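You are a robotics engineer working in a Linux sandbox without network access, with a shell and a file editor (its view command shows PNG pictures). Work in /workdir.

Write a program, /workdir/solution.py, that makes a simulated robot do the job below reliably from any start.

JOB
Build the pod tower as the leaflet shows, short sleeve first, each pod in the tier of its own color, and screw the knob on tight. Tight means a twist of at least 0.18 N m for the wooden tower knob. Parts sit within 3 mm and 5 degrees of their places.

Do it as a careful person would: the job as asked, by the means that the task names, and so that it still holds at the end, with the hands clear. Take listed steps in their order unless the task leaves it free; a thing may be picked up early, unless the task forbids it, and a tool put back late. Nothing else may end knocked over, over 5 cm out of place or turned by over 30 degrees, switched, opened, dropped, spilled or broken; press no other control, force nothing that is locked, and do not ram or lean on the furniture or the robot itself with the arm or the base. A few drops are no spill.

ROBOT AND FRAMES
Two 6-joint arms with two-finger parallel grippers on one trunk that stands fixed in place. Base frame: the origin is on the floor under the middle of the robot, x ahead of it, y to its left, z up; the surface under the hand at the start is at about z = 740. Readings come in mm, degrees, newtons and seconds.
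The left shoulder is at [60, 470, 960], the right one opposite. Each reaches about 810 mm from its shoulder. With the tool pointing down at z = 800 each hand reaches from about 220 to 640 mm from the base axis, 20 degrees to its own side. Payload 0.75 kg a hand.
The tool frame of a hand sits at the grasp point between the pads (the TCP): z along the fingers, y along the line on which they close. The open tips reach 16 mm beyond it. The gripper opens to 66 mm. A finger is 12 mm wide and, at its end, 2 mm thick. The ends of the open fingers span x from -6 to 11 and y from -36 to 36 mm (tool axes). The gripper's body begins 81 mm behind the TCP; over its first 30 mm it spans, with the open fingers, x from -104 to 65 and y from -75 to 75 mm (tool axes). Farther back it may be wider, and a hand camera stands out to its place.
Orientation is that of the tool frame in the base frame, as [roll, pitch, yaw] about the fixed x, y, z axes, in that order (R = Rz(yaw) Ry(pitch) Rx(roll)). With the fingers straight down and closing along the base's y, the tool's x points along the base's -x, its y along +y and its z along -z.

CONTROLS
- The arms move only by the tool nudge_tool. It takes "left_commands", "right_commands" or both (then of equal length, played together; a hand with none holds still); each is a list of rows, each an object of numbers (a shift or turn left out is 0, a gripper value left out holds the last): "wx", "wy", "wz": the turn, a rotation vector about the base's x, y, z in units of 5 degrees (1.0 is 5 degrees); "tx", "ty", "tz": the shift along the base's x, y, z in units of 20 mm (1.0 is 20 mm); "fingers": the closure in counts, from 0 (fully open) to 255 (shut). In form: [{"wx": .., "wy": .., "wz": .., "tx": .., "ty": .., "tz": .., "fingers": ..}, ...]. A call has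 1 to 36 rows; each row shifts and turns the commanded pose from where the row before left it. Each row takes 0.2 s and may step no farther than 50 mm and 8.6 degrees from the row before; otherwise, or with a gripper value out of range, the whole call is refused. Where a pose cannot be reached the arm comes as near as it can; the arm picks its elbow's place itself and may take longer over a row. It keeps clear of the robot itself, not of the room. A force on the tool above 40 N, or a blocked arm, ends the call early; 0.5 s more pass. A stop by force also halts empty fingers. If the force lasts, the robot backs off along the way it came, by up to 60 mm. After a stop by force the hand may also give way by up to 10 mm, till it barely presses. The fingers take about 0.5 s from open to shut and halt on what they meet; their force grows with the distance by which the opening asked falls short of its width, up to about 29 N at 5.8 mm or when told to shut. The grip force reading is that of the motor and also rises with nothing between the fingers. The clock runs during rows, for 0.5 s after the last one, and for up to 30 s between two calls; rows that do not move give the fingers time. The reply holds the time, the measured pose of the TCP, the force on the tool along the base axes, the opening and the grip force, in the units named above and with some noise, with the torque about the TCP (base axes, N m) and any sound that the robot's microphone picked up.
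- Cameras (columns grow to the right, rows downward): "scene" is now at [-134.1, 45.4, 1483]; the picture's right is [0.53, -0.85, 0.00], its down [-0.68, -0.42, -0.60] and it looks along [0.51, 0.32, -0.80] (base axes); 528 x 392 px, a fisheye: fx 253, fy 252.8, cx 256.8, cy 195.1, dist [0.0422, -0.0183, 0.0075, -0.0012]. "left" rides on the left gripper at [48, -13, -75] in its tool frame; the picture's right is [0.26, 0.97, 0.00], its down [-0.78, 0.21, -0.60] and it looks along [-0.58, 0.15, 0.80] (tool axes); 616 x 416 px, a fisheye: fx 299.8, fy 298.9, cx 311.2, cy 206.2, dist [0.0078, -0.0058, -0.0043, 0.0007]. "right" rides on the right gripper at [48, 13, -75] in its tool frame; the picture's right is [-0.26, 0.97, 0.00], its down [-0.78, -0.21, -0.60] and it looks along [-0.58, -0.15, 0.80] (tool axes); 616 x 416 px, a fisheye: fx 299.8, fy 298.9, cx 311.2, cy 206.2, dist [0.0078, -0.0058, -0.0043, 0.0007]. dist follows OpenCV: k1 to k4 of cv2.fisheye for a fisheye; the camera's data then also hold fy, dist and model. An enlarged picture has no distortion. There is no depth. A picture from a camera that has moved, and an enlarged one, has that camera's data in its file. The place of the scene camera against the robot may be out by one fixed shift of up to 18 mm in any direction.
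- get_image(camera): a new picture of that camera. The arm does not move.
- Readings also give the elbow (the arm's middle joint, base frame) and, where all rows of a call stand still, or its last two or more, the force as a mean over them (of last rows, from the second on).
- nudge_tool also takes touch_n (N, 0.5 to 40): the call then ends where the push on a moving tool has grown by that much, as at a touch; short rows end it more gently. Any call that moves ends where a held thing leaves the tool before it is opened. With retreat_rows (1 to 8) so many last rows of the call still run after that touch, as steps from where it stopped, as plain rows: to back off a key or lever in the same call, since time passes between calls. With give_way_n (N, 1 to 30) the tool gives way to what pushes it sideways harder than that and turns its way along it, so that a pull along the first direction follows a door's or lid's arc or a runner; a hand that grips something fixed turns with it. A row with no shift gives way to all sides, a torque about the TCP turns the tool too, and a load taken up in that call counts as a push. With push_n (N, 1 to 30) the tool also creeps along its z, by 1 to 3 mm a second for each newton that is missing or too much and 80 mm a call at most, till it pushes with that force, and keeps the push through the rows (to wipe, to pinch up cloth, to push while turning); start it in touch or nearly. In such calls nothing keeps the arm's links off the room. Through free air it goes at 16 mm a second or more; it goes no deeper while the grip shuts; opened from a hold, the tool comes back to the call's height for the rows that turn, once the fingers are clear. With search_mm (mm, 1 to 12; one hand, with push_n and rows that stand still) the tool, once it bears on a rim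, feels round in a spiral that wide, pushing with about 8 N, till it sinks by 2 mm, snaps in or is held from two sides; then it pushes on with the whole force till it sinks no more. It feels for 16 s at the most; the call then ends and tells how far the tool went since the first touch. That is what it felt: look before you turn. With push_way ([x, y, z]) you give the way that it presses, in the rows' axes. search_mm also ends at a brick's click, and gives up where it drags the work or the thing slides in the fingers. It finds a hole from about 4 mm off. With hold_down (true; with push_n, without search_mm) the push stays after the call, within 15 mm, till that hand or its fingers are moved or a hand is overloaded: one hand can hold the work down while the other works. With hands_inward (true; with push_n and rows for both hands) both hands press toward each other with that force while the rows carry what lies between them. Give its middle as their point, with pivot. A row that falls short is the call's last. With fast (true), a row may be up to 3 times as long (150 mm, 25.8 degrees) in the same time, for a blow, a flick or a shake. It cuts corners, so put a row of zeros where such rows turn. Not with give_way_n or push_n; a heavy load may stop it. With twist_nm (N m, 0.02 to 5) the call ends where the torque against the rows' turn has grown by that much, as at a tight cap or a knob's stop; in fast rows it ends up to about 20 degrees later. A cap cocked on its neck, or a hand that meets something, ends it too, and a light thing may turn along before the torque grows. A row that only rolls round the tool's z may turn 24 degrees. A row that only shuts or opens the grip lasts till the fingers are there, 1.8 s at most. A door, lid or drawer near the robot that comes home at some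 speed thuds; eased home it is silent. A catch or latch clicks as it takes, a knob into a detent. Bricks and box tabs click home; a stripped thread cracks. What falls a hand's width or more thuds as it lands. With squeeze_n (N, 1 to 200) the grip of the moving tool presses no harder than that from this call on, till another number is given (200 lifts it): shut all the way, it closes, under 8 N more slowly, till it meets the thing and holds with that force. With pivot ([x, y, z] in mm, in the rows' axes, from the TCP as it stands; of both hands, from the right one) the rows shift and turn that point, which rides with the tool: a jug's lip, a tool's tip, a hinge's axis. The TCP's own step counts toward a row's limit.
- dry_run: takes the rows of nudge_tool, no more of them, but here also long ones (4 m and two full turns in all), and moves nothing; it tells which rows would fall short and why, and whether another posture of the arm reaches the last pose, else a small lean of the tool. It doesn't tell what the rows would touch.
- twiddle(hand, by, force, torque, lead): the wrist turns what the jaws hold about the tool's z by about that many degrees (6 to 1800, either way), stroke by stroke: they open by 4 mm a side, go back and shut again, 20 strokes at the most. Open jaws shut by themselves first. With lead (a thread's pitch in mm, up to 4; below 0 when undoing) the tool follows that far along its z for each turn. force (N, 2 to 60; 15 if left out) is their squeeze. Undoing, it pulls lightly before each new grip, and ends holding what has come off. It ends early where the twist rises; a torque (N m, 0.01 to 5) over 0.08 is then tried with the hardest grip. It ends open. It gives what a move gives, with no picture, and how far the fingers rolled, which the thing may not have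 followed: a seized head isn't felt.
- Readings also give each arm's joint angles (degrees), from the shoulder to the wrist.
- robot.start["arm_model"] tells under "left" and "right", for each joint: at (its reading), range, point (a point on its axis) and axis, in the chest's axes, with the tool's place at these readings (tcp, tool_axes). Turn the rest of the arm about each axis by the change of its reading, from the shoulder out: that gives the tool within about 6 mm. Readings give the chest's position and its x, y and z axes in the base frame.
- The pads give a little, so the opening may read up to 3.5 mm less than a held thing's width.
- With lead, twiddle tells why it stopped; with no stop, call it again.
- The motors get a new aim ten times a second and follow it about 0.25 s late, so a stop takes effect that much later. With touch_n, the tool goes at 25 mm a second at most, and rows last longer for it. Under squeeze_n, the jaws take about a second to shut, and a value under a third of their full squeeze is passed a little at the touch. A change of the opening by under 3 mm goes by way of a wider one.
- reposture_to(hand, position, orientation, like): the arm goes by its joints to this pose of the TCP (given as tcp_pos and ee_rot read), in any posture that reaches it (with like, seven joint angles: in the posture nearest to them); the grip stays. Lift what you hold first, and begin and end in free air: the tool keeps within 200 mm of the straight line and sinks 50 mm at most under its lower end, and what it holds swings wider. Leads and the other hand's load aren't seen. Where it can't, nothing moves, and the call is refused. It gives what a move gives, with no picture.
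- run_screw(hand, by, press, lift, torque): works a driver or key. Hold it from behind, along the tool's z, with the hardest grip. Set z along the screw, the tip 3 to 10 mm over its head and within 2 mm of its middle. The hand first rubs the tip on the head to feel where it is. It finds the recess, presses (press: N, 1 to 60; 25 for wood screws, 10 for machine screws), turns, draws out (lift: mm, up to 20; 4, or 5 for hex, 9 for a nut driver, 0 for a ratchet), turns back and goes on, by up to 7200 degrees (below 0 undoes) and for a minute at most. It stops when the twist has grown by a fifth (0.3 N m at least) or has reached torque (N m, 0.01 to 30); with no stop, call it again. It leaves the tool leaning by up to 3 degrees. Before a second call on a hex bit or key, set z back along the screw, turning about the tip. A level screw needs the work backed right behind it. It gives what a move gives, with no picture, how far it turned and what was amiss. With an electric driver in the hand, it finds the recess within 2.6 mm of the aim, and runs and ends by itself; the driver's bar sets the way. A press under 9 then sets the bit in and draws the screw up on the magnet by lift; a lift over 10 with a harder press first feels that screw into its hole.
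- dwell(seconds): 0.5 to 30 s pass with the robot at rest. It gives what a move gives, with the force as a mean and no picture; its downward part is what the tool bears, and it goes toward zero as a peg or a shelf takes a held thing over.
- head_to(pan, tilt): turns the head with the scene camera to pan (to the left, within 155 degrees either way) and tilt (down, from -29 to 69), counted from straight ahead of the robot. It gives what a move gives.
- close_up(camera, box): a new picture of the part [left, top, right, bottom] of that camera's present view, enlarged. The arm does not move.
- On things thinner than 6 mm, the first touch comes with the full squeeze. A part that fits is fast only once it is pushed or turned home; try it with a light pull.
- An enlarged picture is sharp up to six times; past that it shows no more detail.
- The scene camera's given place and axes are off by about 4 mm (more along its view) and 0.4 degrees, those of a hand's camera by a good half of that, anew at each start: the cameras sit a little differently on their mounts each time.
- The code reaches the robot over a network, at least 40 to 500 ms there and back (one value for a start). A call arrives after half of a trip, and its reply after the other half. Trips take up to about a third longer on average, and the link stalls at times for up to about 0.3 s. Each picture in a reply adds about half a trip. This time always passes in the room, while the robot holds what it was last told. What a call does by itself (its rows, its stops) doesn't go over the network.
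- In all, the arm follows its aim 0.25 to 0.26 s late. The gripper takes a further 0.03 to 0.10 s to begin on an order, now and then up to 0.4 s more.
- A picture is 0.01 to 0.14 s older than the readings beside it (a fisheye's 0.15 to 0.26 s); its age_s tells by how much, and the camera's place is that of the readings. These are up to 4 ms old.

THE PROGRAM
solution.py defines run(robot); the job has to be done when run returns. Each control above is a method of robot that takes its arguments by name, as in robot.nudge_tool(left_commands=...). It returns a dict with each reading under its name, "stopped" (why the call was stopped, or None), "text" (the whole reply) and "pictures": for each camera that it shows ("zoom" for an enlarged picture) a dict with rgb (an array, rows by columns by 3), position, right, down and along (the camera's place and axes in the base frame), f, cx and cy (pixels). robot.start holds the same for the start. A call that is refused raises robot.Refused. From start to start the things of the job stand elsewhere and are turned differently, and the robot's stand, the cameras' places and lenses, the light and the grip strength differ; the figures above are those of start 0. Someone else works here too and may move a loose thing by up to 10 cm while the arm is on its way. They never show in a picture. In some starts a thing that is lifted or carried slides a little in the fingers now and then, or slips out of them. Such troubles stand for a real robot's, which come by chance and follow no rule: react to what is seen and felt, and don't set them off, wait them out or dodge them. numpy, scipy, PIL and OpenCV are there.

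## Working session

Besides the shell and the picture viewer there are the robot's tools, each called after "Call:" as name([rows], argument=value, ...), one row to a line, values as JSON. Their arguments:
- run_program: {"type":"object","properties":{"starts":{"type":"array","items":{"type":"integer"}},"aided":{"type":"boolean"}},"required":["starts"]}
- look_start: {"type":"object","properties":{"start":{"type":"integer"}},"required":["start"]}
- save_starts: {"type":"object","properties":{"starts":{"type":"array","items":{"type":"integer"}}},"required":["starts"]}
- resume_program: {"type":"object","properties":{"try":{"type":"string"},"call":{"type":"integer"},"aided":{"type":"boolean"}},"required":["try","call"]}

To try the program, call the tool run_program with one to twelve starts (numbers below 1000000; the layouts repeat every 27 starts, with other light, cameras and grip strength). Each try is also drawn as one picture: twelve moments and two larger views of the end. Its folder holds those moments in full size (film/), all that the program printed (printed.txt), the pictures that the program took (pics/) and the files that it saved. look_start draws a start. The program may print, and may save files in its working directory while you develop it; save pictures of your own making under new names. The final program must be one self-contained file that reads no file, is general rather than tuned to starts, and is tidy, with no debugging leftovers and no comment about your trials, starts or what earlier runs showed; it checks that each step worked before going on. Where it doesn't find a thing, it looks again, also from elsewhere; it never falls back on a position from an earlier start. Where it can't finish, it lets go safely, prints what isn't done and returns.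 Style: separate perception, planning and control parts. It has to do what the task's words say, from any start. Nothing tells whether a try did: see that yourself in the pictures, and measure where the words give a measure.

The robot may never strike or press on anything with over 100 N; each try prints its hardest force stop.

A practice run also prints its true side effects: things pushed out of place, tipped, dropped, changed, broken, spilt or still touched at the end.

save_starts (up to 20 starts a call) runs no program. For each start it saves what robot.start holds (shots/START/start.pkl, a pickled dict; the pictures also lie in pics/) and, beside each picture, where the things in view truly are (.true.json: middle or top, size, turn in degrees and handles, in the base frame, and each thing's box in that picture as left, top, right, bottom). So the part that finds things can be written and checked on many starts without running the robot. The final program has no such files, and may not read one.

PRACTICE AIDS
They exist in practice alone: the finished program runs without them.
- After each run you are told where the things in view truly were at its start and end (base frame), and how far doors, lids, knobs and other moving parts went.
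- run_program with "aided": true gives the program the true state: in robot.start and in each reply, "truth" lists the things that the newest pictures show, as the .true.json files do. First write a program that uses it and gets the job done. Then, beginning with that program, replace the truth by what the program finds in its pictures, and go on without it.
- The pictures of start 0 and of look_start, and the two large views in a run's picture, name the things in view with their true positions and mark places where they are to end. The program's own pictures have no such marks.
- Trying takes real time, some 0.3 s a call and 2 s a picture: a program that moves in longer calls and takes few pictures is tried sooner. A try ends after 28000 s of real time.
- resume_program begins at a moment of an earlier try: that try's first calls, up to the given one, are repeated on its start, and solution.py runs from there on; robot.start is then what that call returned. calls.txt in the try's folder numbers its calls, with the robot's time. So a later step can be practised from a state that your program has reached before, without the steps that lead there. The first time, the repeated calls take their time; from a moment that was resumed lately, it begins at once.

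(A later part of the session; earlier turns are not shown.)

```bash
cd /workdir && cat mk.sh && ./mk.sh final && wc -l solution.py && awk 'length>120' solution.py | head && grep -n -i -E "debug|fumble|truth|pickle|open\(|trial|earlier run" solution.py | head -20; python -c "import ast;ast.parse(open('solution.py').read());print('ok')"; python -m pyflakes solution.py 2>&1 | head
```

```text
#!/bin/bash
# mk.sh [extra python line]  -> development solution ; mk.sh final -> plain
cd /workdir
if [ "$1" = final ]; then cat dev/src/*.py > solution.py; else cat dev/src/*.py dev/dbg.py > solution.py; echo "$1" >> solution.py; fi
python -c "import ast;ast.parse(open('solution.py').read())" && wc -l solution.py
2527 solution.py
2527 solution.py
1398:def wide_open(width):
1402:def just_open(width):
1473:        return self.room.crowding(way, wide_open(held_width(part.moved(tool.inv()))))
1481:                cost = self.room.crowding([tool.shifted(height * UP)], just_open(width)) + fall
2072:            arm.fingers(just_open(held_width(load)))
2214:        arm.fingers(wide_open(width))
2233:        arm.fingers(just_open(width or held_width(arm.load)))
2327:        arm.fingers(wide_open(foot.shape.width))
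2398:        arm.fingers(wide_open(knob.shape.width))
ok
python3.13: No module named pyflakes
```

Call:
run_program(starts=[200,201,202,203,204,205])

```text
start 200: the program ran to its end; ended at 1280 s after 617 calls; force stops 0; side effects: none; picture: runs/040_start200/film.png
truly, at the start (base frame, mm): pod tower foot middle [583.0, 76.0, 824.0], turned -79.0 degrees; short spacer sleeve middle [356.0, 133.0, 754.0], turned 38.0 degrees; red tower tier middle [599.0, 320.0, 752.0], turned -149.0 degrees; dark roast pod middle [392.0, 243.0, 762.0], turned 90.0 degrees; dark roast pod middle [401.0, -135.0, 762.0], turned 3.0 degrees; dark roast pod middle [507.0, -230.0, 762.0], turned 175.0 degrees; dark roast pod middle [466.0, 362.0, 762.0], turned 136.0 degrees; long spacer sleeve middle [483.0, 189.0, 767.0], turned 51.0 degrees; green tower tier middle [580.0, -80.0, 752.0], turned 91.0 degrees; decaf pod middle [393.0, -246.0, 762.0], turned -82.0 degrees; decaf pod middle [366.0, 327.0, 762.0], turned -12.0 degrees; decaf pod middle [440.0, 109.0, 762.0], turned -73.0 degrees; decaf pod middle [333.0, 60.0, 762.0], turned 140.0 degrees; brass ferrule middle [469.0, -81.0, 746.0], turned 171.0 degrees; wooden tower knob middle [449.0, 13.0, 757.0], turned 27.0 degrees; whole shallot middle [372.0, -451.0, 755.0], turned -20.0 degrees
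truly, at the end (base frame, mm): pod tower foot middle [369.0, 73.0, 824.0], turned -80.0 degrees; red tower tier middle [369.0, 74.0, 794.0], turned -170.0 degrees; dark roast pod middle [340.0, 34.0, 782.0], turned -63.0 degrees; dark roast pod middle [330.0, 102.0, 782.0], turned -135.0 degrees; dark roast pod middle [408.0, 46.0, 782.0], turned 121.0 degrees; dark roast pod middle [395.0, 114.0, 782.0], turned 131.0 degrees; long spacer sleeve middle [368.0, 73.0, 833.0], turned 27.0 degrees; green tower tier middle [368.0, 73.0, 872.0], turned -170.0 degrees; decaf pod middle [397.0, 112.0, 860.0], turned 78.0 degrees; decaf pod middle [329.0, 100.0, 860.0], turned -158.0 degrees; decaf pod middle [408.0, 44.0, 860.0], turned -109.0 degrees; decaf pod middle [341.0, 34.0, 860.0], turned 118.0 degrees; brass ferrule middle [369.0, 73.0, 890.0], turned 152.0 degrees; wooden tower knob middle [369.0, 73.0, 913.0], turned 86.0 degrees; whole shallot middle [372.0, -451.0, 755.0], turned -20.0 degrees; brown mailer left front ear middle [343.0, -634.0, 741.0], turned to -0.0 degrees (shut 90.0, open 0.0)
truly, parts that move: brown mailer left front ear turns from 90 (shut) to 0 (open) degrees: -0 at the start, -0 to -0 on the way, -0 at the end
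Setback: the knob is no longer where it was.
Setback: could not catch the thread with the knob.
The tower is built and the knob is tight.

start 201: the program ran to its end; ended at 1207 s after 566 calls; force stops 0; side effects: none; picture: runs/040_start201/film.png
truly, at the start (base frame, mm): pod tower foot middle [533.0, -74.0, 824.0], turned -164.0 degrees; short spacer sleeve middle [432.0, 65.0, 754.0], turned 44.0 degrees; red tower tier middle [560.0, 150.0, 752.0], turned 1.0 degrees; dark roast pod middle [354.0, 60.0, 762.0], turned 88.0 degrees; dark roast pod middle [290.0, -238.0, 762.0], turned 33.0 degrees; dark roast pod middle [378.0, -254.0, 762.0], turned 38.0 degrees; dark roast pod middle [309.0, 360.0, 762.0], turned -104.0 degrees; long spacer sleeve middle [288.0, 227.0, 767.0], turned -68.0 degrees; green tower tier middle [531.0, -298.0, 752.0], turned -151.0 degrees; decaf pod middle [380.0, -50.0, 762.0], turned 161.0 degrees; decaf pod middle [587.0, 262.0, 762.0], turned -109.0 degrees; decaf pod middle [414.0, 182.0, 762.0], turned 132.0 degrees; decaf pod middle [304.0, -366.0, 762.0], turned -10.0 degrees; brass ferrule middle [280.0, -39.0, 746.0], turned 173.0 degrees; wooden tower knob middle [361.0, -124.0, 757.0], turned -47.0 degrees
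truly, at the end (base frame, mm): pod tower foot middle [400.0, -78.0, 824.0], turned -163.0 degrees; red tower tier middle [400.0, -77.0, 794.0], turned -74.0 degrees; dark roast pod middle [423.0, -35.0, 782.0], turned -44.0 degrees; dark roast pod middle [442.0, -100.0, 782.0], turned -10.0 degrees; dark roast pod middle [357.0, -55.0, 782.0], turned 81.0 degrees; dark roast pod middle [378.0, -120.0, 782.0], turned 9.0 degrees; green tower tier middle [400.0, -79.0, 872.0], turned -162.0 degrees; decaf pod middle [378.0, -122.0, 860.0], turned 119.0 degrees; decaf pod middle [356.0, -57.0, 860.0], turned 178.0 degrees; decaf pod middle [443.0, -101.0, 860.0], turned 14.0 degrees; decaf pod middle [422.0, -36.0, 860.0], turned -126.0 degrees; brass ferrule middle [399.0, -78.0, 890.0], turned 160.0 degrees; wooden tower knob middle [400.0, -78.0, 913.0], turned -55.0 degrees; whole shallot middle [322.0, -501.0, 755.0], turned -20.0 degrees; brown mailer left inner wall middle [393.0, -611.0, 741.0], turned to 0.0 degrees (shut 90.0, open 0.0); brown mailer left front ear middle [293.0, -684.0, 741.0], turned to -0.0 degrees (shut 90.0, open 0.0)
truly, parts that move: brown mailer left inner wall turns from 90 (shut) to 0 (open) degrees: 0 at the start, 0 to 0 on the way, 0 at the end; brown mailer left front ear turns from 90 (shut) to 0 (open) degrees: -0 at the start, -0 to -0 on the way, -0 at the end
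Setback: could not catch the thread with the knob.
The tower is built and the knob is tight.

start 202: the program ran to its end; ended at 1080 s after 535 calls; force stops 0; side effects: none; picture: runs/040_start202/film.png
truly, at the start (base frame, mm): pod tower foot middle [437.0, 146.0, 824.0], turned 179.0 degrees; short spacer sleeve middle [581.0, 138.0, 754.0], turned 96.0 degrees; red tower tier middle [594.0, 277.0, 752.0], turned 0.0 degrees; dark roast pod middle [434.0, -80.0, 762.0], turned -127.0 degrees; dark roast pod middle [563.0, -199.0, 762.0], turned -150.0 degrees; dark roast pod middle [389.0, -171.0, 762.0], turned -57.0 degrees; dark roast pod middle [312.0, 80.0, 762.0], turned -46.0 degrees; long spacer sleeve middle [363.0, -44.0, 767.0], turned -178.0 degrees; green tower tier middle [580.0, -62.0, 752.0], turned 75.0 degrees; decaf pod middle [312.0, -124.0, 762.0], turned 71.0 degrees; decaf pod middle [378.0, 484.0, 762.0], turned 8.0 degrees; decaf pod middle [453.0, 433.0, 762.0], turned 69.0 degrees; decaf pod middle [523.0, -293.0, 762.0], turned -147.0 degrees; brass ferrule middle [597.0, 81.0, 746.0], turned 130.0 degrees; wooden tower knob middle [464.0, 302.0, 757.0], turned 129.0 degrees; whole shallot middle [372.0, -401.0, 755.0], turned -20.0 degrees
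truly, at the end (base frame, mm): pod tower foot middle [371.0, 80.0, 824.0], turned -179.0 degrees; red tower tier middle [370.0, 80.0, 794.0], turned 0.0 degrees; dark roast pod middle [404.0, 45.0, 782.0], turned -138.0 degrees; dark roast pod middle [337.0, 113.0, 782.0], turned 167.0 degrees; dark roast pod middle [336.0, 45.0, 782.0], turned 36.0 degrees; green tower tier middle [371.0, 79.0, 872.0], turned 90.0 degrees; decaf pod middle [404.0, 45.0, 860.0], turned -54.0 degrees; decaf pod middle [337.0, 113.0, 860.0], turned -126.0 degrees; decaf pod middle [337.0, 46.0, 860.0], turned -52.0 degrees; decaf pod middle [405.0, 113.0, 860.0], turned 17.0 degrees; brass ferrule middle [370.0, 79.0, 890.0], turned 83.0 degrees; wooden tower knob middle [371.0, 80.0, 913.0], turned -77.0 degrees; brown mailer left front ear middle [343.0, -584.0, 741.0], turned to -0.0 degrees (shut 90.0, open 0.0); whole shallot middle [372.0, -401.0, 755.0], turned -20.0 degrees; brown mailer left wall top middle [443.0, -545.0, 741.0], turned to 0.0 degrees (shut 90.0, open 0.0); brown mailer left inner wall middle [443.0, -511.0, 741.0], turned to 0.0 degrees (shut 90.0, open 0.0)
truly, parts that move: brown mailer left front ear turns from 90 (shut) to 0 (open) degrees: -0 at the start, -0 to -0 on the way, -0 at the end; brown mailer left wall top turns from 90 (shut) to 0 (open) degrees: 0 at the start, 0 to 0 on the way, 0 at the end; brown mailer left inner wall turns from 90 (shut) to 0 (open) degrees: 0 at the start, 0 to 0 on the way, 0 at the end
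The tower is built and the knob is tight.

start 203: the program ran to its end; ended at 1126 s after 542 calls; force stops 0; side effects: none; picture: runs/040_start203/film.png
truly, at the start (base frame, mm): pod tower foot middle [461.0, -52.0, 824.0], turned -93.0 degrees; short spacer sleeve middle [641.0, -179.0, 754.0], turned 19.0 degrees; red tower tier middle [541.0, 115.0, 752.0], turned -72.0 degrees; dark roast pod middle [659.0, 240.0, 762.0], turned -78.0 degrees; dark roast pod middle [350.0, -263.0, 762.0], turned 11.0 degrees; dark roast pod middle [408.0, -165.0, 762.0], turned -98.0 degrees; dark roast pod middle [314.0, 16.0, 762.0], turned 83.0 degrees; long spacer sleeve middle [311.0, -118.0, 767.0], turned 148.0 degrees; green tower tier middle [591.0, -316.0, 752.0], turned 1.0 degrees; decaf pod middle [576.0, -155.0, 762.0], turned -155.0 degrees; decaf pod middle [490.0, 305.0, 762.0], turned -100.0 degrees; decaf pod middle [369.0, 89.0, 762.0], turned 89.0 degrees; decaf pod middle [369.0, -360.0, 762.0], turned 135.0 degrees; brass ferrule middle [416.0, -242.0, 746.0], turned 2.0 degrees; wooden tower knob middle [606.0, -18.0, 757.0], turned -71.0 degrees; whole shallot middle [372.0, -551.0, 755.0], turned -20.0 degrees
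truly, at the end (base frame, mm): pod tower foot middle [398.0, -102.0, 824.0], turned -97.0 degrees; red tower tier middle [398.0, -103.0, 794.0], turned 172.0 degrees; dark roast pod middle [436.0, -75.0, 782.0], turned -131.0 degrees; dark roast pod middle [427.0, -140.0, 782.0], turned -117.0 degrees; dark roast pod middle [370.0, -65.0, 782.0], turned 136.0 degrees; dark roast pod middle [360.0, -132.0, 782.0], turned 134.0 degrees; long spacer sleeve middle [399.0, -102.0, 833.0], turned -115.0 degrees; green tower tier middle [398.0, -103.0, 872.0], turned -97.0 degrees; decaf pod middle [437.0, -73.0, 860.0], turned -148.0 degrees; decaf pod middle [427.0, -141.0, 860.0], turned 102.0 degrees; decaf pod middle [360.0, -132.0, 860.0], turned 70.0 degrees; decaf pod middle [369.0, -65.0, 860.0], turned -81.0 degrees; brass ferrule middle [399.0, -102.0, 890.0], turned -60.0 degrees; wooden tower knob middle [398.0, -102.0, 913.0], turned 144.0 degrees; whole shallot middle [372.0, -551.0, 755.0], turned -20.0 degrees; brown mailer left inner wall middle [443.0, -661.0, 741.0], turned to 0.0 degrees (shut 90.0, open 0.0)
truly, parts that move: brown mailer left inner wall turns from 90 (shut) to 0 (open) degrees: 0 at the start, 0 to 0 on the way, 0 at the end; brown mailer left front ear turns from 90 (shut) to 0 (open) degrees: -0 at the start, -0 to -0 on the way, -0 at the end
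Setback: the red pod is no longer where it was.
Setback: could not catch the thread with the knob.
The tower is built and the knob is tight.

start 204: the program ran to its end; ended at 1303 s after 646 calls; force stops 0; side effects: none; picture: runs/040_start204/film.png
truly, at the start (base frame, mm): pod tower foot middle [577.0, -117.0, 824.0], turned -166.0 degrees; short spacer sleeve middle [457.0, -186.0, 754.0], turned -141.0 degrees; red tower tier middle [572.0, 201.0, 752.0], turned 0.0 degrees; dark roast pod middle [430.0, 302.0, 762.0], turned -4.0 degrees; dark roast pod middle [630.0, -352.0, 762.0], turned 76.0 degrees; dark roast pod middle [318.0, -355.0, 762.0], turned 134.0 degrees; dark roast pod middle [424.0, 223.0, 762.0], turned -175.0 degrees; long spacer sleeve middle [312.0, 40.0, 767.0], turned -176.0 degrees; green tower tier middle [512.0, -286.0, 752.0], turned -175.0 degrees; decaf pod middle [348.0, -103.0, 762.0], turned 16.0 degrees; decaf pod middle [321.0, 229.0, 762.0], turned 95.0 degrees; decaf pod middle [371.0, 53.0, 762.0], turned -55.0 degrees; decaf pod middle [491.0, -414.0, 762.0], turned -50.0 degrees; brass ferrule middle [310.0, -195.0, 746.0], turned -65.0 degrees; wooden tower knob middle [566.0, 43.0, 757.0], turned 87.0 degrees; whole shallot middle [372.0, -551.0, 755.0], turned -20.0 degrees
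truly, at the end (base frame, mm): pod tower foot middle [371.0, -77.0, 824.0], turned -167.0 degrees; red tower tier middle [371.0, -77.0, 794.0], turned 11.0 degrees; dark roast pod middle [397.0, -37.0, 782.0], turned 138.0 degrees; dark roast pod middle [344.0, -117.0, 782.0], turned -151.0 degrees; dark roast pod middle [411.0, -103.0, 782.0], turned 1.0 degrees; dark roast pod middle [331.0, -50.0, 782.0], turned -37.0 degrees; long spacer sleeve middle [371.0, -77.0, 833.0], turned -90.0 degrees; green tower tier middle [371.0, -76.0, 872.0], turned 12.0 degrees; decaf pod middle [344.0, -117.0, 860.0], turned 10.0 degrees; decaf pod middle [397.0, -37.0, 860.0], turned -145.0 degrees; decaf pod middle [412.0, -104.0, 860.0], turned 17.0 degrees; decaf pod middle [331.0, -51.0, 860.0], turned 23.0 degrees; wooden tower knob middle [371.0, -77.0, 913.0], turned 28.0 degrees; whole shallot middle [372.0, -551.0, 755.0], turned -20.0 degrees; brown mailer left inner wall middle [443.0, -661.0, 741.0], turned to 0.0 degrees (shut 90.0, open 0.0); brown mailer left front ear middle [343.0, -734.0, 741.0], turned to -0.0 degrees (shut 90.0, open 0.0)
truly, parts that move: brown mailer left inner wall turns from 90 (shut) to 0 (open) degrees: 0 at the start, 0 to 0 on the way, 0 at the end; brown mailer left front ear turns from 90 (shut) to 0 (open) degrees: -0 at the start, -0 to -0 on the way, -0 at the end
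Setback: the red tier slipped out of the fingers.
The tower is built and the knob is tight.

start 205: the program ran to its end; ended at 1276 s after 606 calls; force stops 0; side effects: none; picture: runs/040_start205/film.png
truly, at the start (base frame, mm): pod tower foot middle [441.0, 26.0, 824.0], turned 3.0 degrees; short spacer sleeve middle [291.0, 91.0, 754.0], turned 166.0 degrees; red tower tier middle [555.0, 215.0, 752.0], turned 72.0 degrees; dark roast pod middle [285.0, 170.0, 762.0], turned 6.0 degrees; dark roast pod middle [304.0, -24.0, 762.0], turned 110.0 degrees; dark roast pod middle [611.0, 32.0, 762.0], turned 170.0 degrees; dark roast pod middle [425.0, 291.0, 762.0], turned -92.0 degrees; long spacer sleeve middle [264.0, -108.0, 767.0], turned -144.0 degrees; green tower tier middle [525.0, -140.0, 752.0], turned -6.0 degrees; decaf pod middle [333.0, -197.0, 762.0], turned 170.0 degrees; decaf pod middle [466.0, 407.0, 762.0], turned 158.0 degrees; decaf pod middle [323.0, 322.0, 762.0], turned -146.0 degrees; decaf pod middle [469.0, -304.0, 762.0], turned 95.0 degrees; brass ferrule middle [299.0, -266.0, 746.0], turned -38.0 degrees; wooden tower knob middle [420.0, 159.0, 757.0], turned 39.0 degrees; whole shallot middle [322.0, -451.0, 755.0], turned -20.0 degrees
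truly, at the end (base frame, mm): pod tower foot middle [388.0, 84.0, 824.0], turned 5.0 degrees; red tower tier middle [388.0, 83.0, 794.0], turned 96.0 degrees; dark roast pod middle [359.0, 46.0, 782.0], turned -153.0 degrees; dark roast pod middle [426.0, 54.0, 782.0], turned 41.0 degrees; dark roast pod middle [351.0, 113.0, 782.0], turned 117.0 degrees; green tower tier middle [388.0, 83.0, 872.0], turned 95.0 degrees; decaf pod middle [358.0, 47.0, 860.0], turned -50.0 degrees; decaf pod middle [419.0, 120.0, 860.0], turned 103.0 degrees; decaf pod middle [352.0, 115.0, 860.0], turned -111.0 degrees; decaf pod middle [425.0, 52.0, 860.0], turned -81.0 degrees; brass ferrule middle [388.0, 84.0, 890.0], turned 102.0 degrees; wooden tower knob middle [388.0, 84.0, 913.0], turned 65.0 degrees; whole shallot middle [322.0, -451.0, 755.0], turned -20.0 degrees; brown mailer left front ear middle [293.0, -634.0, 741.0], turned to -0.0 degrees (shut 90.0, open 0.0); brown mailer left inner wall middle [393.0, -561.0, 741.0], turned to 0.0 degrees (shut 90.0, open 0.0); brown mailer left wall top middle [393.0, -595.0, 741.0], turned to 0.0 degrees (shut 90.0, open 0.0)
truly, parts that move: brown mailer left front ear turns from 90 (shut) to 0 (open) degrees: -0 at the start, -0 to -0 on the way, -0 at the end; brown mailer left inner wall turns from 90 (shut) to 0 (open) degrees: 0 at the start, 0 to 0 on the way, 0 at the end; brown mailer left wall top turns from 90 (shut) to 0 (open) degrees: 0 at the start, 0 to 0 on the way, 0 at the end
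Setback: could not get the ferrule over the stud.
Setback: could not get the ferrule over the stud.
Setback: could not get the ferrule over the stud.
The tower is built and the knob is tight.
```

View /workdir/runs/040_start205/film.png

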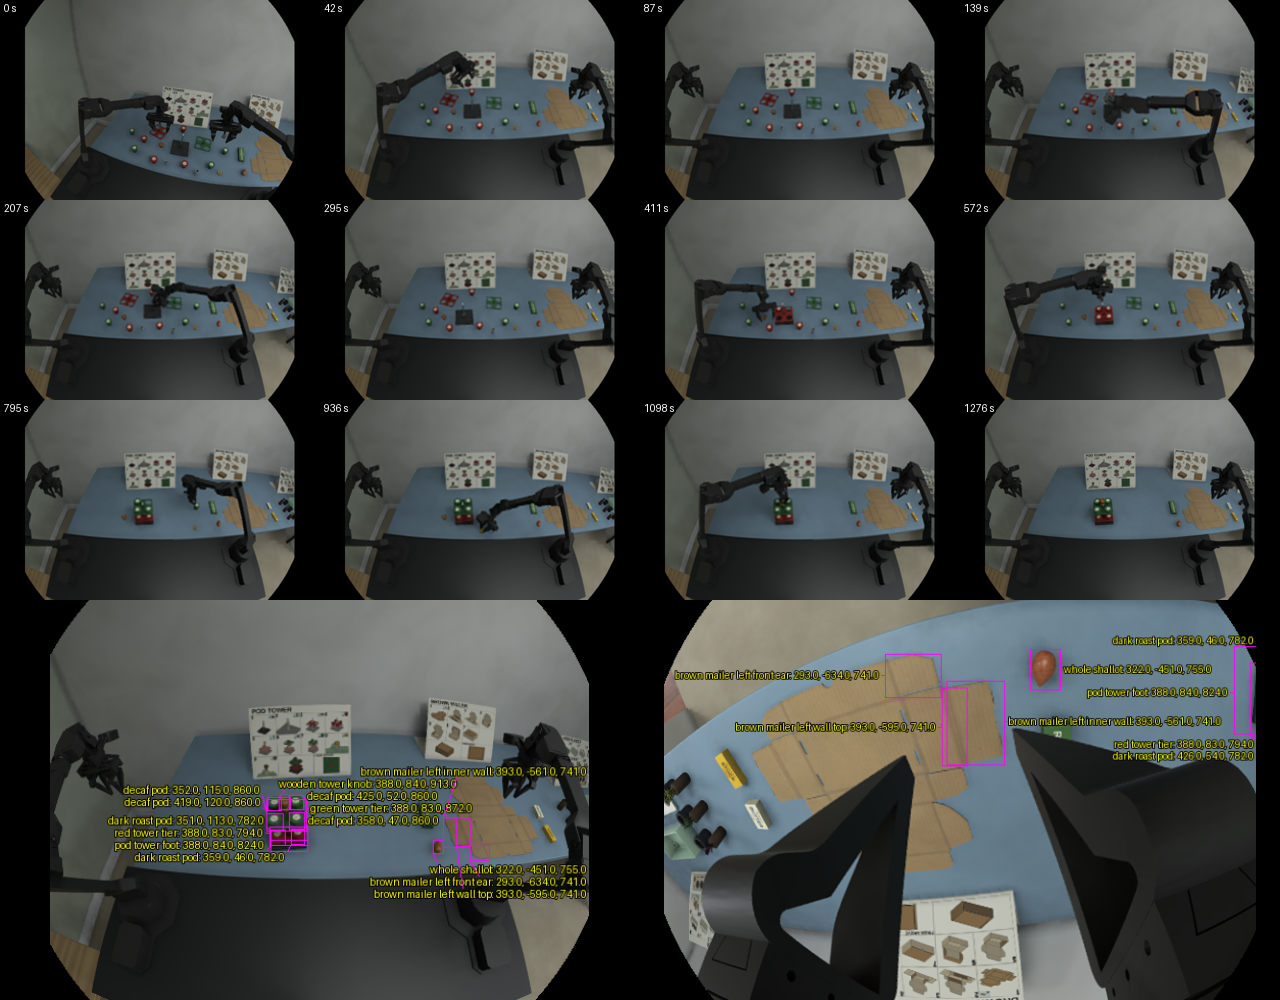

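```bash
cd /workdir && cp solution.py /tmp/solution_040.py && ls runs/040_start205 runs/040_start205/film && wc -l runs/040_start205/calls.txt && head -5 runs/040_start205/calls.txt | cut -c1-200
```

```text
runs/040_start205:
calls.txt
film
film.png
pics
printed.txt
solution.py

runs/040_start205/film:
00_0s.png
01_42s.png
02_87s.png
03_139s.png
04_207s.png
05_295s.png
06_411s.png
07_572s.png
08_795s.png
09_936s.png
10_1098s.png
11_1276s.png
606 runs/040_start205/calls.txt
1 0.1 s get_image
2 0.4 s get_image
3 6.1 s nudge_tool
4 10.3 s nudge_tool
5 11.7 s head_to
```

Call:
run_program(starts=[206,207,208,209,210,211])

```text
start 206: the program ran to its end; ended at 1214 s after 587 calls; force stops 0; side effects: none; picture: runs/041_start206/film.png
truly, at the start (base frame, mm): pod tower foot middle [511.0, 98.0, 824.0], turned -88.0 degrees; short spacer sleeve middle [328.0, 57.0, 754.0], turned 156.0 degrees; red tower tier middle [579.0, 269.0, 752.0], turned -92.0 degrees; dark roast pod middle [470.0, 488.0, 762.0], turned 99.0 degrees; dark roast pod middle [309.0, -190.0, 762.0], turned 148.0 degrees; dark roast pod middle [644.0, 97.0, 762.0], turned -120.0 degrees; dark roast pod middle [335.0, 123.0, 762.0], turned 1.0 degrees; long spacer sleeve middle [459.0, 302.0, 767.0], turned -117.0 degrees; green tower tier middle [584.0, -91.0, 752.0], turned -89.0 degrees; decaf pod middle [389.0, -32.0, 762.0], turned 90.0 degrees; decaf pod middle [397.0, 393.0, 762.0], turned -147.0 degrees; decaf pod middle [662.0, 395.0, 762.0], turned 84.0 degrees; decaf pod middle [513.0, -218.0, 762.0], turned -162.0 degrees; brass ferrule middle [326.0, 225.0, 746.0], turned 48.0 degrees; wooden tower knob middle [454.0, -75.0, 757.0], turned 81.0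 degrees; whole shallot middle [372.0, -401.0, 755.0], turned -20.0 degrees
truly, at the end (base frame, mm): pod tower foot middle [354.0, 86.0, 824.0], turned -87.0 degrees; red tower tier middle [353.0, 87.0, 794.0], turned 3.0 degrees; dark roast pod middle [322.0, 51.0, 782.0], turned 15.0 degrees; dark roast pod middle [389.0, 55.0, 782.0], turned 89.0 degrees; dark roast pod middle [317.0, 119.0, 782.0], turned 155.0 degrees; dark roast pod middle [385.0, 122.0, 782.0], turned 133.0 degrees; long spacer sleeve middle [354.0, 86.0, 833.0], turned -44.0 degrees; green tower tier middle [354.0, 86.0, 872.0], turned 2.0 degrees; decaf pod middle [387.0, 121.0, 860.0], turned 17.0 degrees; decaf pod middle [389.0, 53.0, 860.0], turned 50.0 degrees; decaf pod middle [319.0, 119.0, 860.0], turned 41.0 degrees; decaf pod middle [322.0, 51.0, 860.0], turned 21.0 degrees; brass ferrule middle [354.0, 86.0, 890.0], turned 170.0 degrees; wooden tower knob middle [354.0, 86.0, 913.0], turned 8.0 degrees; brown mailer left front ear middle [343.0, -584.0, 741.0], turned to -0.0 degrees (shut 90.0, open 0.0); whole shallot middle [372.0, -401.0, 755.0], turned -20.0 degrees
truly, parts that move: brown mailer left front ear turns from 90 (shut) to 0 (open) degrees: -0 at the start, -0 to -0 on the way, -0 at the end
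Setback: the green pod is no longer where it was.
The tower is built and the knob is tight.

start 207: the program ran to its end; ended at 1139 s after 560 calls; force stops 0; side effects: none; picture: runs/041_start207/film.png
truly, at the start (base frame, mm): pod tower foot middle [492.0, 89.0, 824.0], turned -87.0 degrees; short spacer sleeve middle [397.0, 62.0, 754.0], turned -107.0 degrees; red tower tier middle [526.0, 235.0, 752.0], turned -1.0 degrees; dark roast pod middle [383.0, 210.0, 762.0], turned 56.0 degrees; dark roast pod middle [332.0, -320.0, 762.0], turned -175.0 degrees; dark roast pod middle [306.0, -166.0, 762.0], turned 95.0 degrees; dark roast pod middle [414.0, 391.0, 762.0], turned -12.0 degrees; long spacer sleeve middle [401.0, 333.0, 767.0], turned 38.0 degrees; green tower tier middle [624.0, -141.0, 752.0], turned 164.0 degrees; decaf pod middle [304.0, 64.0, 762.0], turned -71.0 degrees; decaf pod middle [636.0, 307.0, 762.0], turned -76.0 degrees; decaf pod middle [623.0, 104.0, 762.0], turned -102.0 degrees; decaf pod middle [368.0, -90.0, 762.0], turned 0.0 degrees; brass ferrule middle [466.0, -84.0, 746.0], turned -54.0 degrees; wooden tower knob middle [371.0, 3.0, 757.0], turned -117.0 degrees; whole shallot middle [372.0, -401.0, 755.0], turned -20.0 degrees
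truly, at the end (base frame, mm): pod tower foot middle [375.0, 79.0, 824.0], turned -84.0 degrees; red tower tier middle [374.0, 79.0, 794.0], turned 5.0 degrees; dark roast pod middle [344.0, 43.0, 782.0], turned -51.0 degrees; dark roast pod middle [338.0, 109.0, 782.0], turned -94.0 degrees; green tower tier middle [375.0, 79.0, 872.0], turned -175.0 degrees; decaf pod middle [344.0, 42.0, 860.0], turned -5.0 degrees; decaf pod middle [338.0, 110.0, 860.0], turned -101.0 degrees; decaf pod middle [406.0, 116.0, 860.0], turned -6.0 degrees; decaf pod middle [412.0, 48.0, 860.0], turned -86.0 degrees; brass ferrule middle [375.0, 79.0, 890.0], turned 24.0 degrees; wooden tower knob middle [375.0, 79.0, 913.0], turned -22.0 degrees; brown mailer left front ear middle [343.0, -584.0, 741.0], turned to -0.0 degrees (shut 90.0, open 0.0); whole shallot middle [372.0, -401.0, 755.0], turned -20.0 degrees; brown mailer left wall top middle [443.0, -545.0, 741.0], turned to 0.0 degrees (shut 90.0, open 0.0); brown mailer left outer wall middle [443.0, -580.0, 741.0], turned to 0.0 degrees (shut 90.0, open 0.0); brown mailer left inner wall middle [443.0, -511.0, 741.0], turned to 0.0 degrees (shut 90.0, open 0.0)
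truly, parts that move: brown mailer left front ear turns from 90 (shut) to 0 (open) degrees: -0 at the start, -0 to -0 on the way, -0 at the end; brown mailer left wall top turns from 90 (shut) to 0 (open) degrees: 0 at the start, 0 to 0 on the way, 0 at the end; brown mailer left outer wall turns from 90 (shut) to 0 (open) degrees: 0 at the start, 0 to 0 on the way, 0 at the end; brown mailer left inner wall turns from 90 (shut) to 0 (open) degrees: 0 at the start, 0 to 0 on the way, 0 at the end
Setback: the green pod is no longer where it was.
The tower is built and the knob is tight.

start 208: the program ran to its end; ended at 1478 s after 637 calls; force stops 0; side effects: none; picture: runs/041_start208/film.png
truly, at the start (base frame, mm): pod tower foot middle [566.0, -2.0, 824.0], turned -157.0 degrees; short spacer sleeve middle [397.0, -121.0, 754.0], turned -78.0 degrees; red tower tier middle [607.0, 167.0, 752.0], turned -82.0 degrees; dark roast pod middle [429.0, 151.0, 762.0], turned 62.0 degrees; dark roast pod middle [346.0, -184.0, 762.0], turned 19.0 degrees; dark roast pod middle [493.0, -140.0, 762.0], turned 104.0 degrees; dark roast pod middle [580.0, 297.0, 762.0], turned 149.0 degrees; long spacer sleeve middle [378.0, 21.0, 767.0], turned -127.0 degrees; green tower tier middle [618.0, -165.0, 752.0], turned 95.0 degrees; decaf pod middle [430.0, -224.0, 762.0], turned 172.0 degrees; decaf pod middle [376.0, 234.0, 762.0], turned 97.0 degrees; decaf pod middle [433.0, 329.0, 762.0], turned -120.0 degrees; decaf pod middle [507.0, -404.0, 762.0], turned -120.0 degrees; brass ferrule middle [416.0, -36.0, 746.0], turned 91.0 degrees; wooden tower knob middle [597.0, -353.0, 757.0], turned -174.0 degrees; whole shallot middle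 [422.0, -501.0, 755.0], turned -20.0 degrees
truly, at the end (base frame, mm): pod tower foot middle [408.0, 97.0, 824.0], turned -156.0 degrees; red tower tier middle [408.0, 98.0, 794.0], turned 115.0 degrees; dark roast pod middle [424.0, 143.0, 782.0], turned 126.0 degrees; dark roast pod middle [453.0, 81.0, 782.0], turned 161.0 degrees; dark roast pod middle [391.0, 52.0, 782.0], turned -143.0 degrees; dark roast pod middle [363.0, 115.0, 782.0], turned -81.0 degrees; green tower tier middle [408.0, 97.0, 872.0], turned 113.0 degrees; decaf pod middle [364.0, 116.0, 860.0], turned -44.0 degrees; decaf pod middle [453.0, 80.0, 860.0], turned 135.0 degrees; decaf pod middle [390.0, 54.0, 860.0], turned 54.0 degrees; decaf pod middle [425.0, 143.0, 860.0], turned 53.0 degrees; brass ferrule middle [408.0, 98.0, 890.0], turned 16.0 degrees; wooden tower knob middle [408.0, 97.0, 913.0], turned 147.0 degrees; whole shallot middle [422.0, -501.0, 755.0], turned -20.0 degrees; brown mailer left front ear middle [393.0, -684.0, 741.0], turned to -0.0 degrees (shut 90.0, open 0.0); brown mailer left inner wall middle [493.0, -611.0, 741.0], turned to 0.0 degrees (shut 90.0, open 0.0)
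truly, parts that move: brown mailer left front ear turns from 90 (shut) to 0 (open) degrees: -0 at the start, -0 to -0 on the way, -0 at the end; brown mailer left inner wall turns from 90 (shut) to 0 (open) degrees: 0 at the start, 0 to 0 on the way, 0 at the end
Setback: could not get the ferrule over the stud.
The tower is built and the knob is tight.

start 209: the program ran to its end; ended at 1203 s after 571 calls; force stops 0; side effects: none; picture: runs/041_start209/film.png
truly, at the start (base frame, mm): pod tower foot middle [542.0, 88.0, 824.0], turned 158.0 degrees; short spacer sleeve middle [385.0, 60.0, 754.0], turned -88.0 degrees; red tower tier middle [564.0, 253.0, 752.0], turned -92.0 degrees; dark roast pod middle [375.0, 159.0, 762.0], turned -19.0 degrees; dark roast pod middle [320.0, 65.0, 762.0], turned -179.0 degrees; dark roast pod middle [463.0, -111.0, 762.0], turned -145.0 degrees; dark roast pod middle [355.0, 311.0, 762.0], turned -67.0 degrees; long spacer sleeve middle [447.0, 277.0, 767.0], turned -43.0 degrees; green tower tier middle [601.0, -79.0, 752.0], turned -85.0 degrees; decaf pod middle [348.0, -78.0, 762.0], turned -36.0 degrees; decaf pod middle [642.0, 392.0, 762.0], turned 77.0 degrees; decaf pod middle [333.0, 419.0, 762.0], turned -75.0 degrees; decaf pod middle [383.0, -301.0, 762.0], turned 180.0 degrees; brass ferrule middle [319.0, -259.0, 746.0], turned 152.0 degrees; wooden tower knob middle [384.0, -154.0, 757.0], turned -107.0 degrees; whole shallot middle [372.0, -401.0, 755.0], turned -20.0 degrees
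truly, at the end (base frame, mm): pod tower foot middle [367.0, 73.0, 824.0], turned 154.0 degrees; red tower tier middle [366.0, 73.0, 794.0], turned -117.0 degrees; dark roast pod middle [321.0, 59.0, 782.0], turned 42.0 degrees; dark roast pod middle [352.0, 118.0, 782.0], turned 39.0 degrees; dark roast pod middle [381.0, 27.0, 782.0], turned -22.0 degrees; green tower tier middle [367.0, 73.0, 872.0], turned -26.0 degrees; decaf pod middle [321.0, 58.0, 860.0], turned -1.0 degrees; decaf pod middle [351.0, 119.0, 860.0], turned 33.0 degrees; decaf pod middle [413.0, 87.0, 860.0], turned 50.0 degrees; decaf pod middle [382.0, 27.0, 860.0], turned -26.0 degrees; brass ferrule middle [366.0, 73.0, 890.0], turned 36.0 degrees; wooden tower knob middle [367.0, 73.0, 913.0], turned -139.0 degrees; brown mailer left front ear middle [343.0, -584.0, 741.0], turned to -0.0 degrees (shut 90.0, open 0.0); whole shallot middle [372.0, -401.0, 755.0], turned -20.0 degrees; brown mailer left wall top middle [443.0, -545.0, 741.0], turned to 0.0 degrees (shut 90.0, open 0.0); brown mailer left inner wall middle [443.0, -511.0, 741.0], turned to 0.0 degrees (shut 90.0, open 0.0)
truly, parts that move: brown mailer left front ear turns from 90 (shut) to 0 (open) degrees: -0 at the start, -0 to -0 on the way, -0 at the end; brown mailer left wall top turns from 90 (shut) to 0 (open) degrees: 0 at the start, 0 to 0 on the way, 0 at the end; brown mailer left inner wall turns from 90 (shut) to 0 (open) degrees: 0 at the start, 0 to 0 on the way, 0 at the end
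Setback: the red pod is no longer where it was.
The tower is built and the knob is tight.

start 210: the program ran to its end; ended at 1234 s after 572 calls; force stops 0; side effects: none; picture: runs/041_start210/film.png
truly, at the start (base frame, mm): pod tower foot middle [560.0, 83.0, 824.0], turned 108.0 degrees; short spacer sleeve middle [393.0, 126.0, 754.0], turned 7.0 degrees; red tower tier middle [604.0, 307.0, 752.0], turned -79.0 degrees; dark roast pod middle [398.0, 283.0, 762.0], turned -4.0 degrees; dark roast pod middle [346.0, -228.0, 762.0], turned -60.0 degrees; dark roast pod middle [389.0, -308.0, 762.0], turned 35.0 degrees; dark roast pod middle [324.0, 78.0, 762.0], turned -138.0 degrees; long spacer sleeve middle [435.0, 104.0, 767.0], turned 95.0 degrees; green tower tier middle [568.0, -156.0, 752.0], turned -93.0 degrees; decaf pod middle [453.0, -45.0, 762.0], turned 3.0 degrees; decaf pod middle [346.0, 366.0, 762.0], turned 149.0 degrees; decaf pod middle [443.0, 214.0, 762.0], turned 11.0 degrees; decaf pod middle [615.0, -298.0, 762.0], turned -24.0 degrees; brass ferrule middle [363.0, -4.0, 746.0], turned -173.0 degrees; wooden tower knob middle [430.0, -169.0, 757.0], turned -46.0 degrees; whole shallot middle [372.0, -451.0, 755.0], turned -20.0 degrees
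truly, at the end (base frame, mm): pod tower foot middle [371.0, -74.0, 824.0], turned 110.0 degrees; red tower tier middle [372.0, -74.0, 794.0], turned -71.0 degrees; dark roast pod middle [351.0, -118.0, 782.0], turned 142.0 degrees; dark roast pod middle [329.0, -53.0, 782.0], turned 79.0 degrees; dark roast pod middle [415.0, -96.0, 782.0], turned -95.0 degrees; dark roast pod middle [393.0, -30.0, 782.0], turned -55.0 degrees; green tower tier middle [371.0, -74.0, 872.0], turned 20.0 degrees; decaf pod middle [329.0, -54.0, 860.0], turned 26.0 degrees; decaf pod middle [351.0, -117.0, 860.0], turned -146.0 degrees; decaf pod middle [415.0, -94.0, 860.0], turned -134.0 degrees; decaf pod middle [391.0, -30.0, 860.0], turned 12.0 degrees; brass ferrule middle [372.0, -73.0, 890.0], turned 161.0 degrees; wooden tower knob middle [371.0, -74.0, 913.0], turned -3.0 degrees; whole shallot middle [372.0, -451.0, 755.0], turned -20.0 degrees; brown mailer left front ear middle [343.0, -634.0, 741.0], turned to -0.0 degrees (shut 90.0, open 0.0); brown mailer left inner wall middle [443.0, -561.0, 741.0], turned to 0.0 degrees (shut 90.0, open 0.0)
truly, parts that move: brown mailer left front ear turns from 90 (shut) to 0 (open) degrees: -0 at the start, -0 to -0 on the way, -0 at the end; brown mailer left inner wall turns from 90 (shut) to 0 (open) degrees: 0 at the start, 0 to 0 on the way, 0 at the end
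The tower is built and the knob is tight.

start 211: the program ran to its end; ended at 1333 s after 610 calls; force stops 0; side effects: none; picture: runs/041_start211/film.png
truly, at the start (base frame, mm): pod tower foot middle [549.0, 51.0, 824.0], turned 78.0 degrees; short spacer sleeve middle [288.0, 333.0, 754.0], turned 109.0 degrees; red tower tier middle [549.0, 231.0, 752.0], turned -90.0 degrees; dark roast pod middle [370.0, 460.0, 762.0], turned -122.0 degrees; dark roast pod middle [296.0, 25.0, 762.0], turned 87.0 degrees; dark roast pod middle [410.0, -199.0, 762.0], turned 163.0 degrees; dark roast pod middle [423.0, 340.0, 762.0], turned 176.0 degrees; long spacer sleeve middle [390.0, 129.0, 767.0], turned 108.0 degrees; green tower tier middle [569.0, -174.0, 752.0], turned -167.0 degrees; decaf pod middle [439.0, -107.0, 762.0], turned 122.0 degrees; decaf pod middle [295.0, 153.0, 762.0], turned -168.0 degrees; decaf pod middle [358.0, 239.0, 762.0], turned -116.0 degrees; decaf pod middle [311.0, -143.0, 762.0], turned -65.0 degrees; brass ferrule middle [357.0, 75.0, 746.0], turned 13.0 degrees; wooden tower knob middle [433.0, 23.0, 757.0], turned -70.0 degrees; leaflet middle [768.0, 4.0, 873.0], turned -86.0 degrees
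truly, at the end (base frame, mm): pod tower foot middle [373.0, -90.0, 824.0], turned 76.0 degrees; red tower tier middle [373.0, -90.0, 794.0], turned -16.0 degrees; dark roast pod middle [349.0, -48.0, 782.0], turned 73.0 degrees; dark roast pod middle [331.0, -115.0, 782.0], turned -142.0 degrees; dark roast pod middle [396.0, -132.0, 782.0], turned 169.0 degrees; dark roast pod middle [414.0, -67.0, 782.0], turned -14.0 degrees; long spacer sleeve middle [373.0, -89.0, 833.0], turned -64.0 degrees; green tower tier middle [373.0, -89.0, 872.0], turned -105.0 degrees; decaf pod middle [348.0, -48.0, 860.0], turned -177.0 degrees; decaf pod middle [396.0, -131.0, 860.0], turned -89.0 degrees; decaf pod middle [413.0, -65.0, 860.0], turned 64.0 degrees; decaf pod middle [330.0, -113.0, 860.0], turned -170.0 degrees; brass ferrule middle [373.0, -90.0, 890.0], turned 113.0 degrees; wooden tower knob middle [373.0, -90.0, 913.0], turned -103.0 degrees; whole shallot middle [322.0, -451.0, 755.0], turned -20.0 degrees; brown mailer left front ear middle [293.0, -634.0, 741.0], turned to -0.0 degrees (shut 90.0, open 0.0)
truly, parts that move: brown mailer left front ear turns from 90 (shut) to 0 (open) degrees: -0 at the start, -0 to -0 on the way, -0 at the end
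Setback: could not make out the knob in the fingers.
Setback: the knob slipped out of the fingers.
The tower is built and the knob is tight.
```

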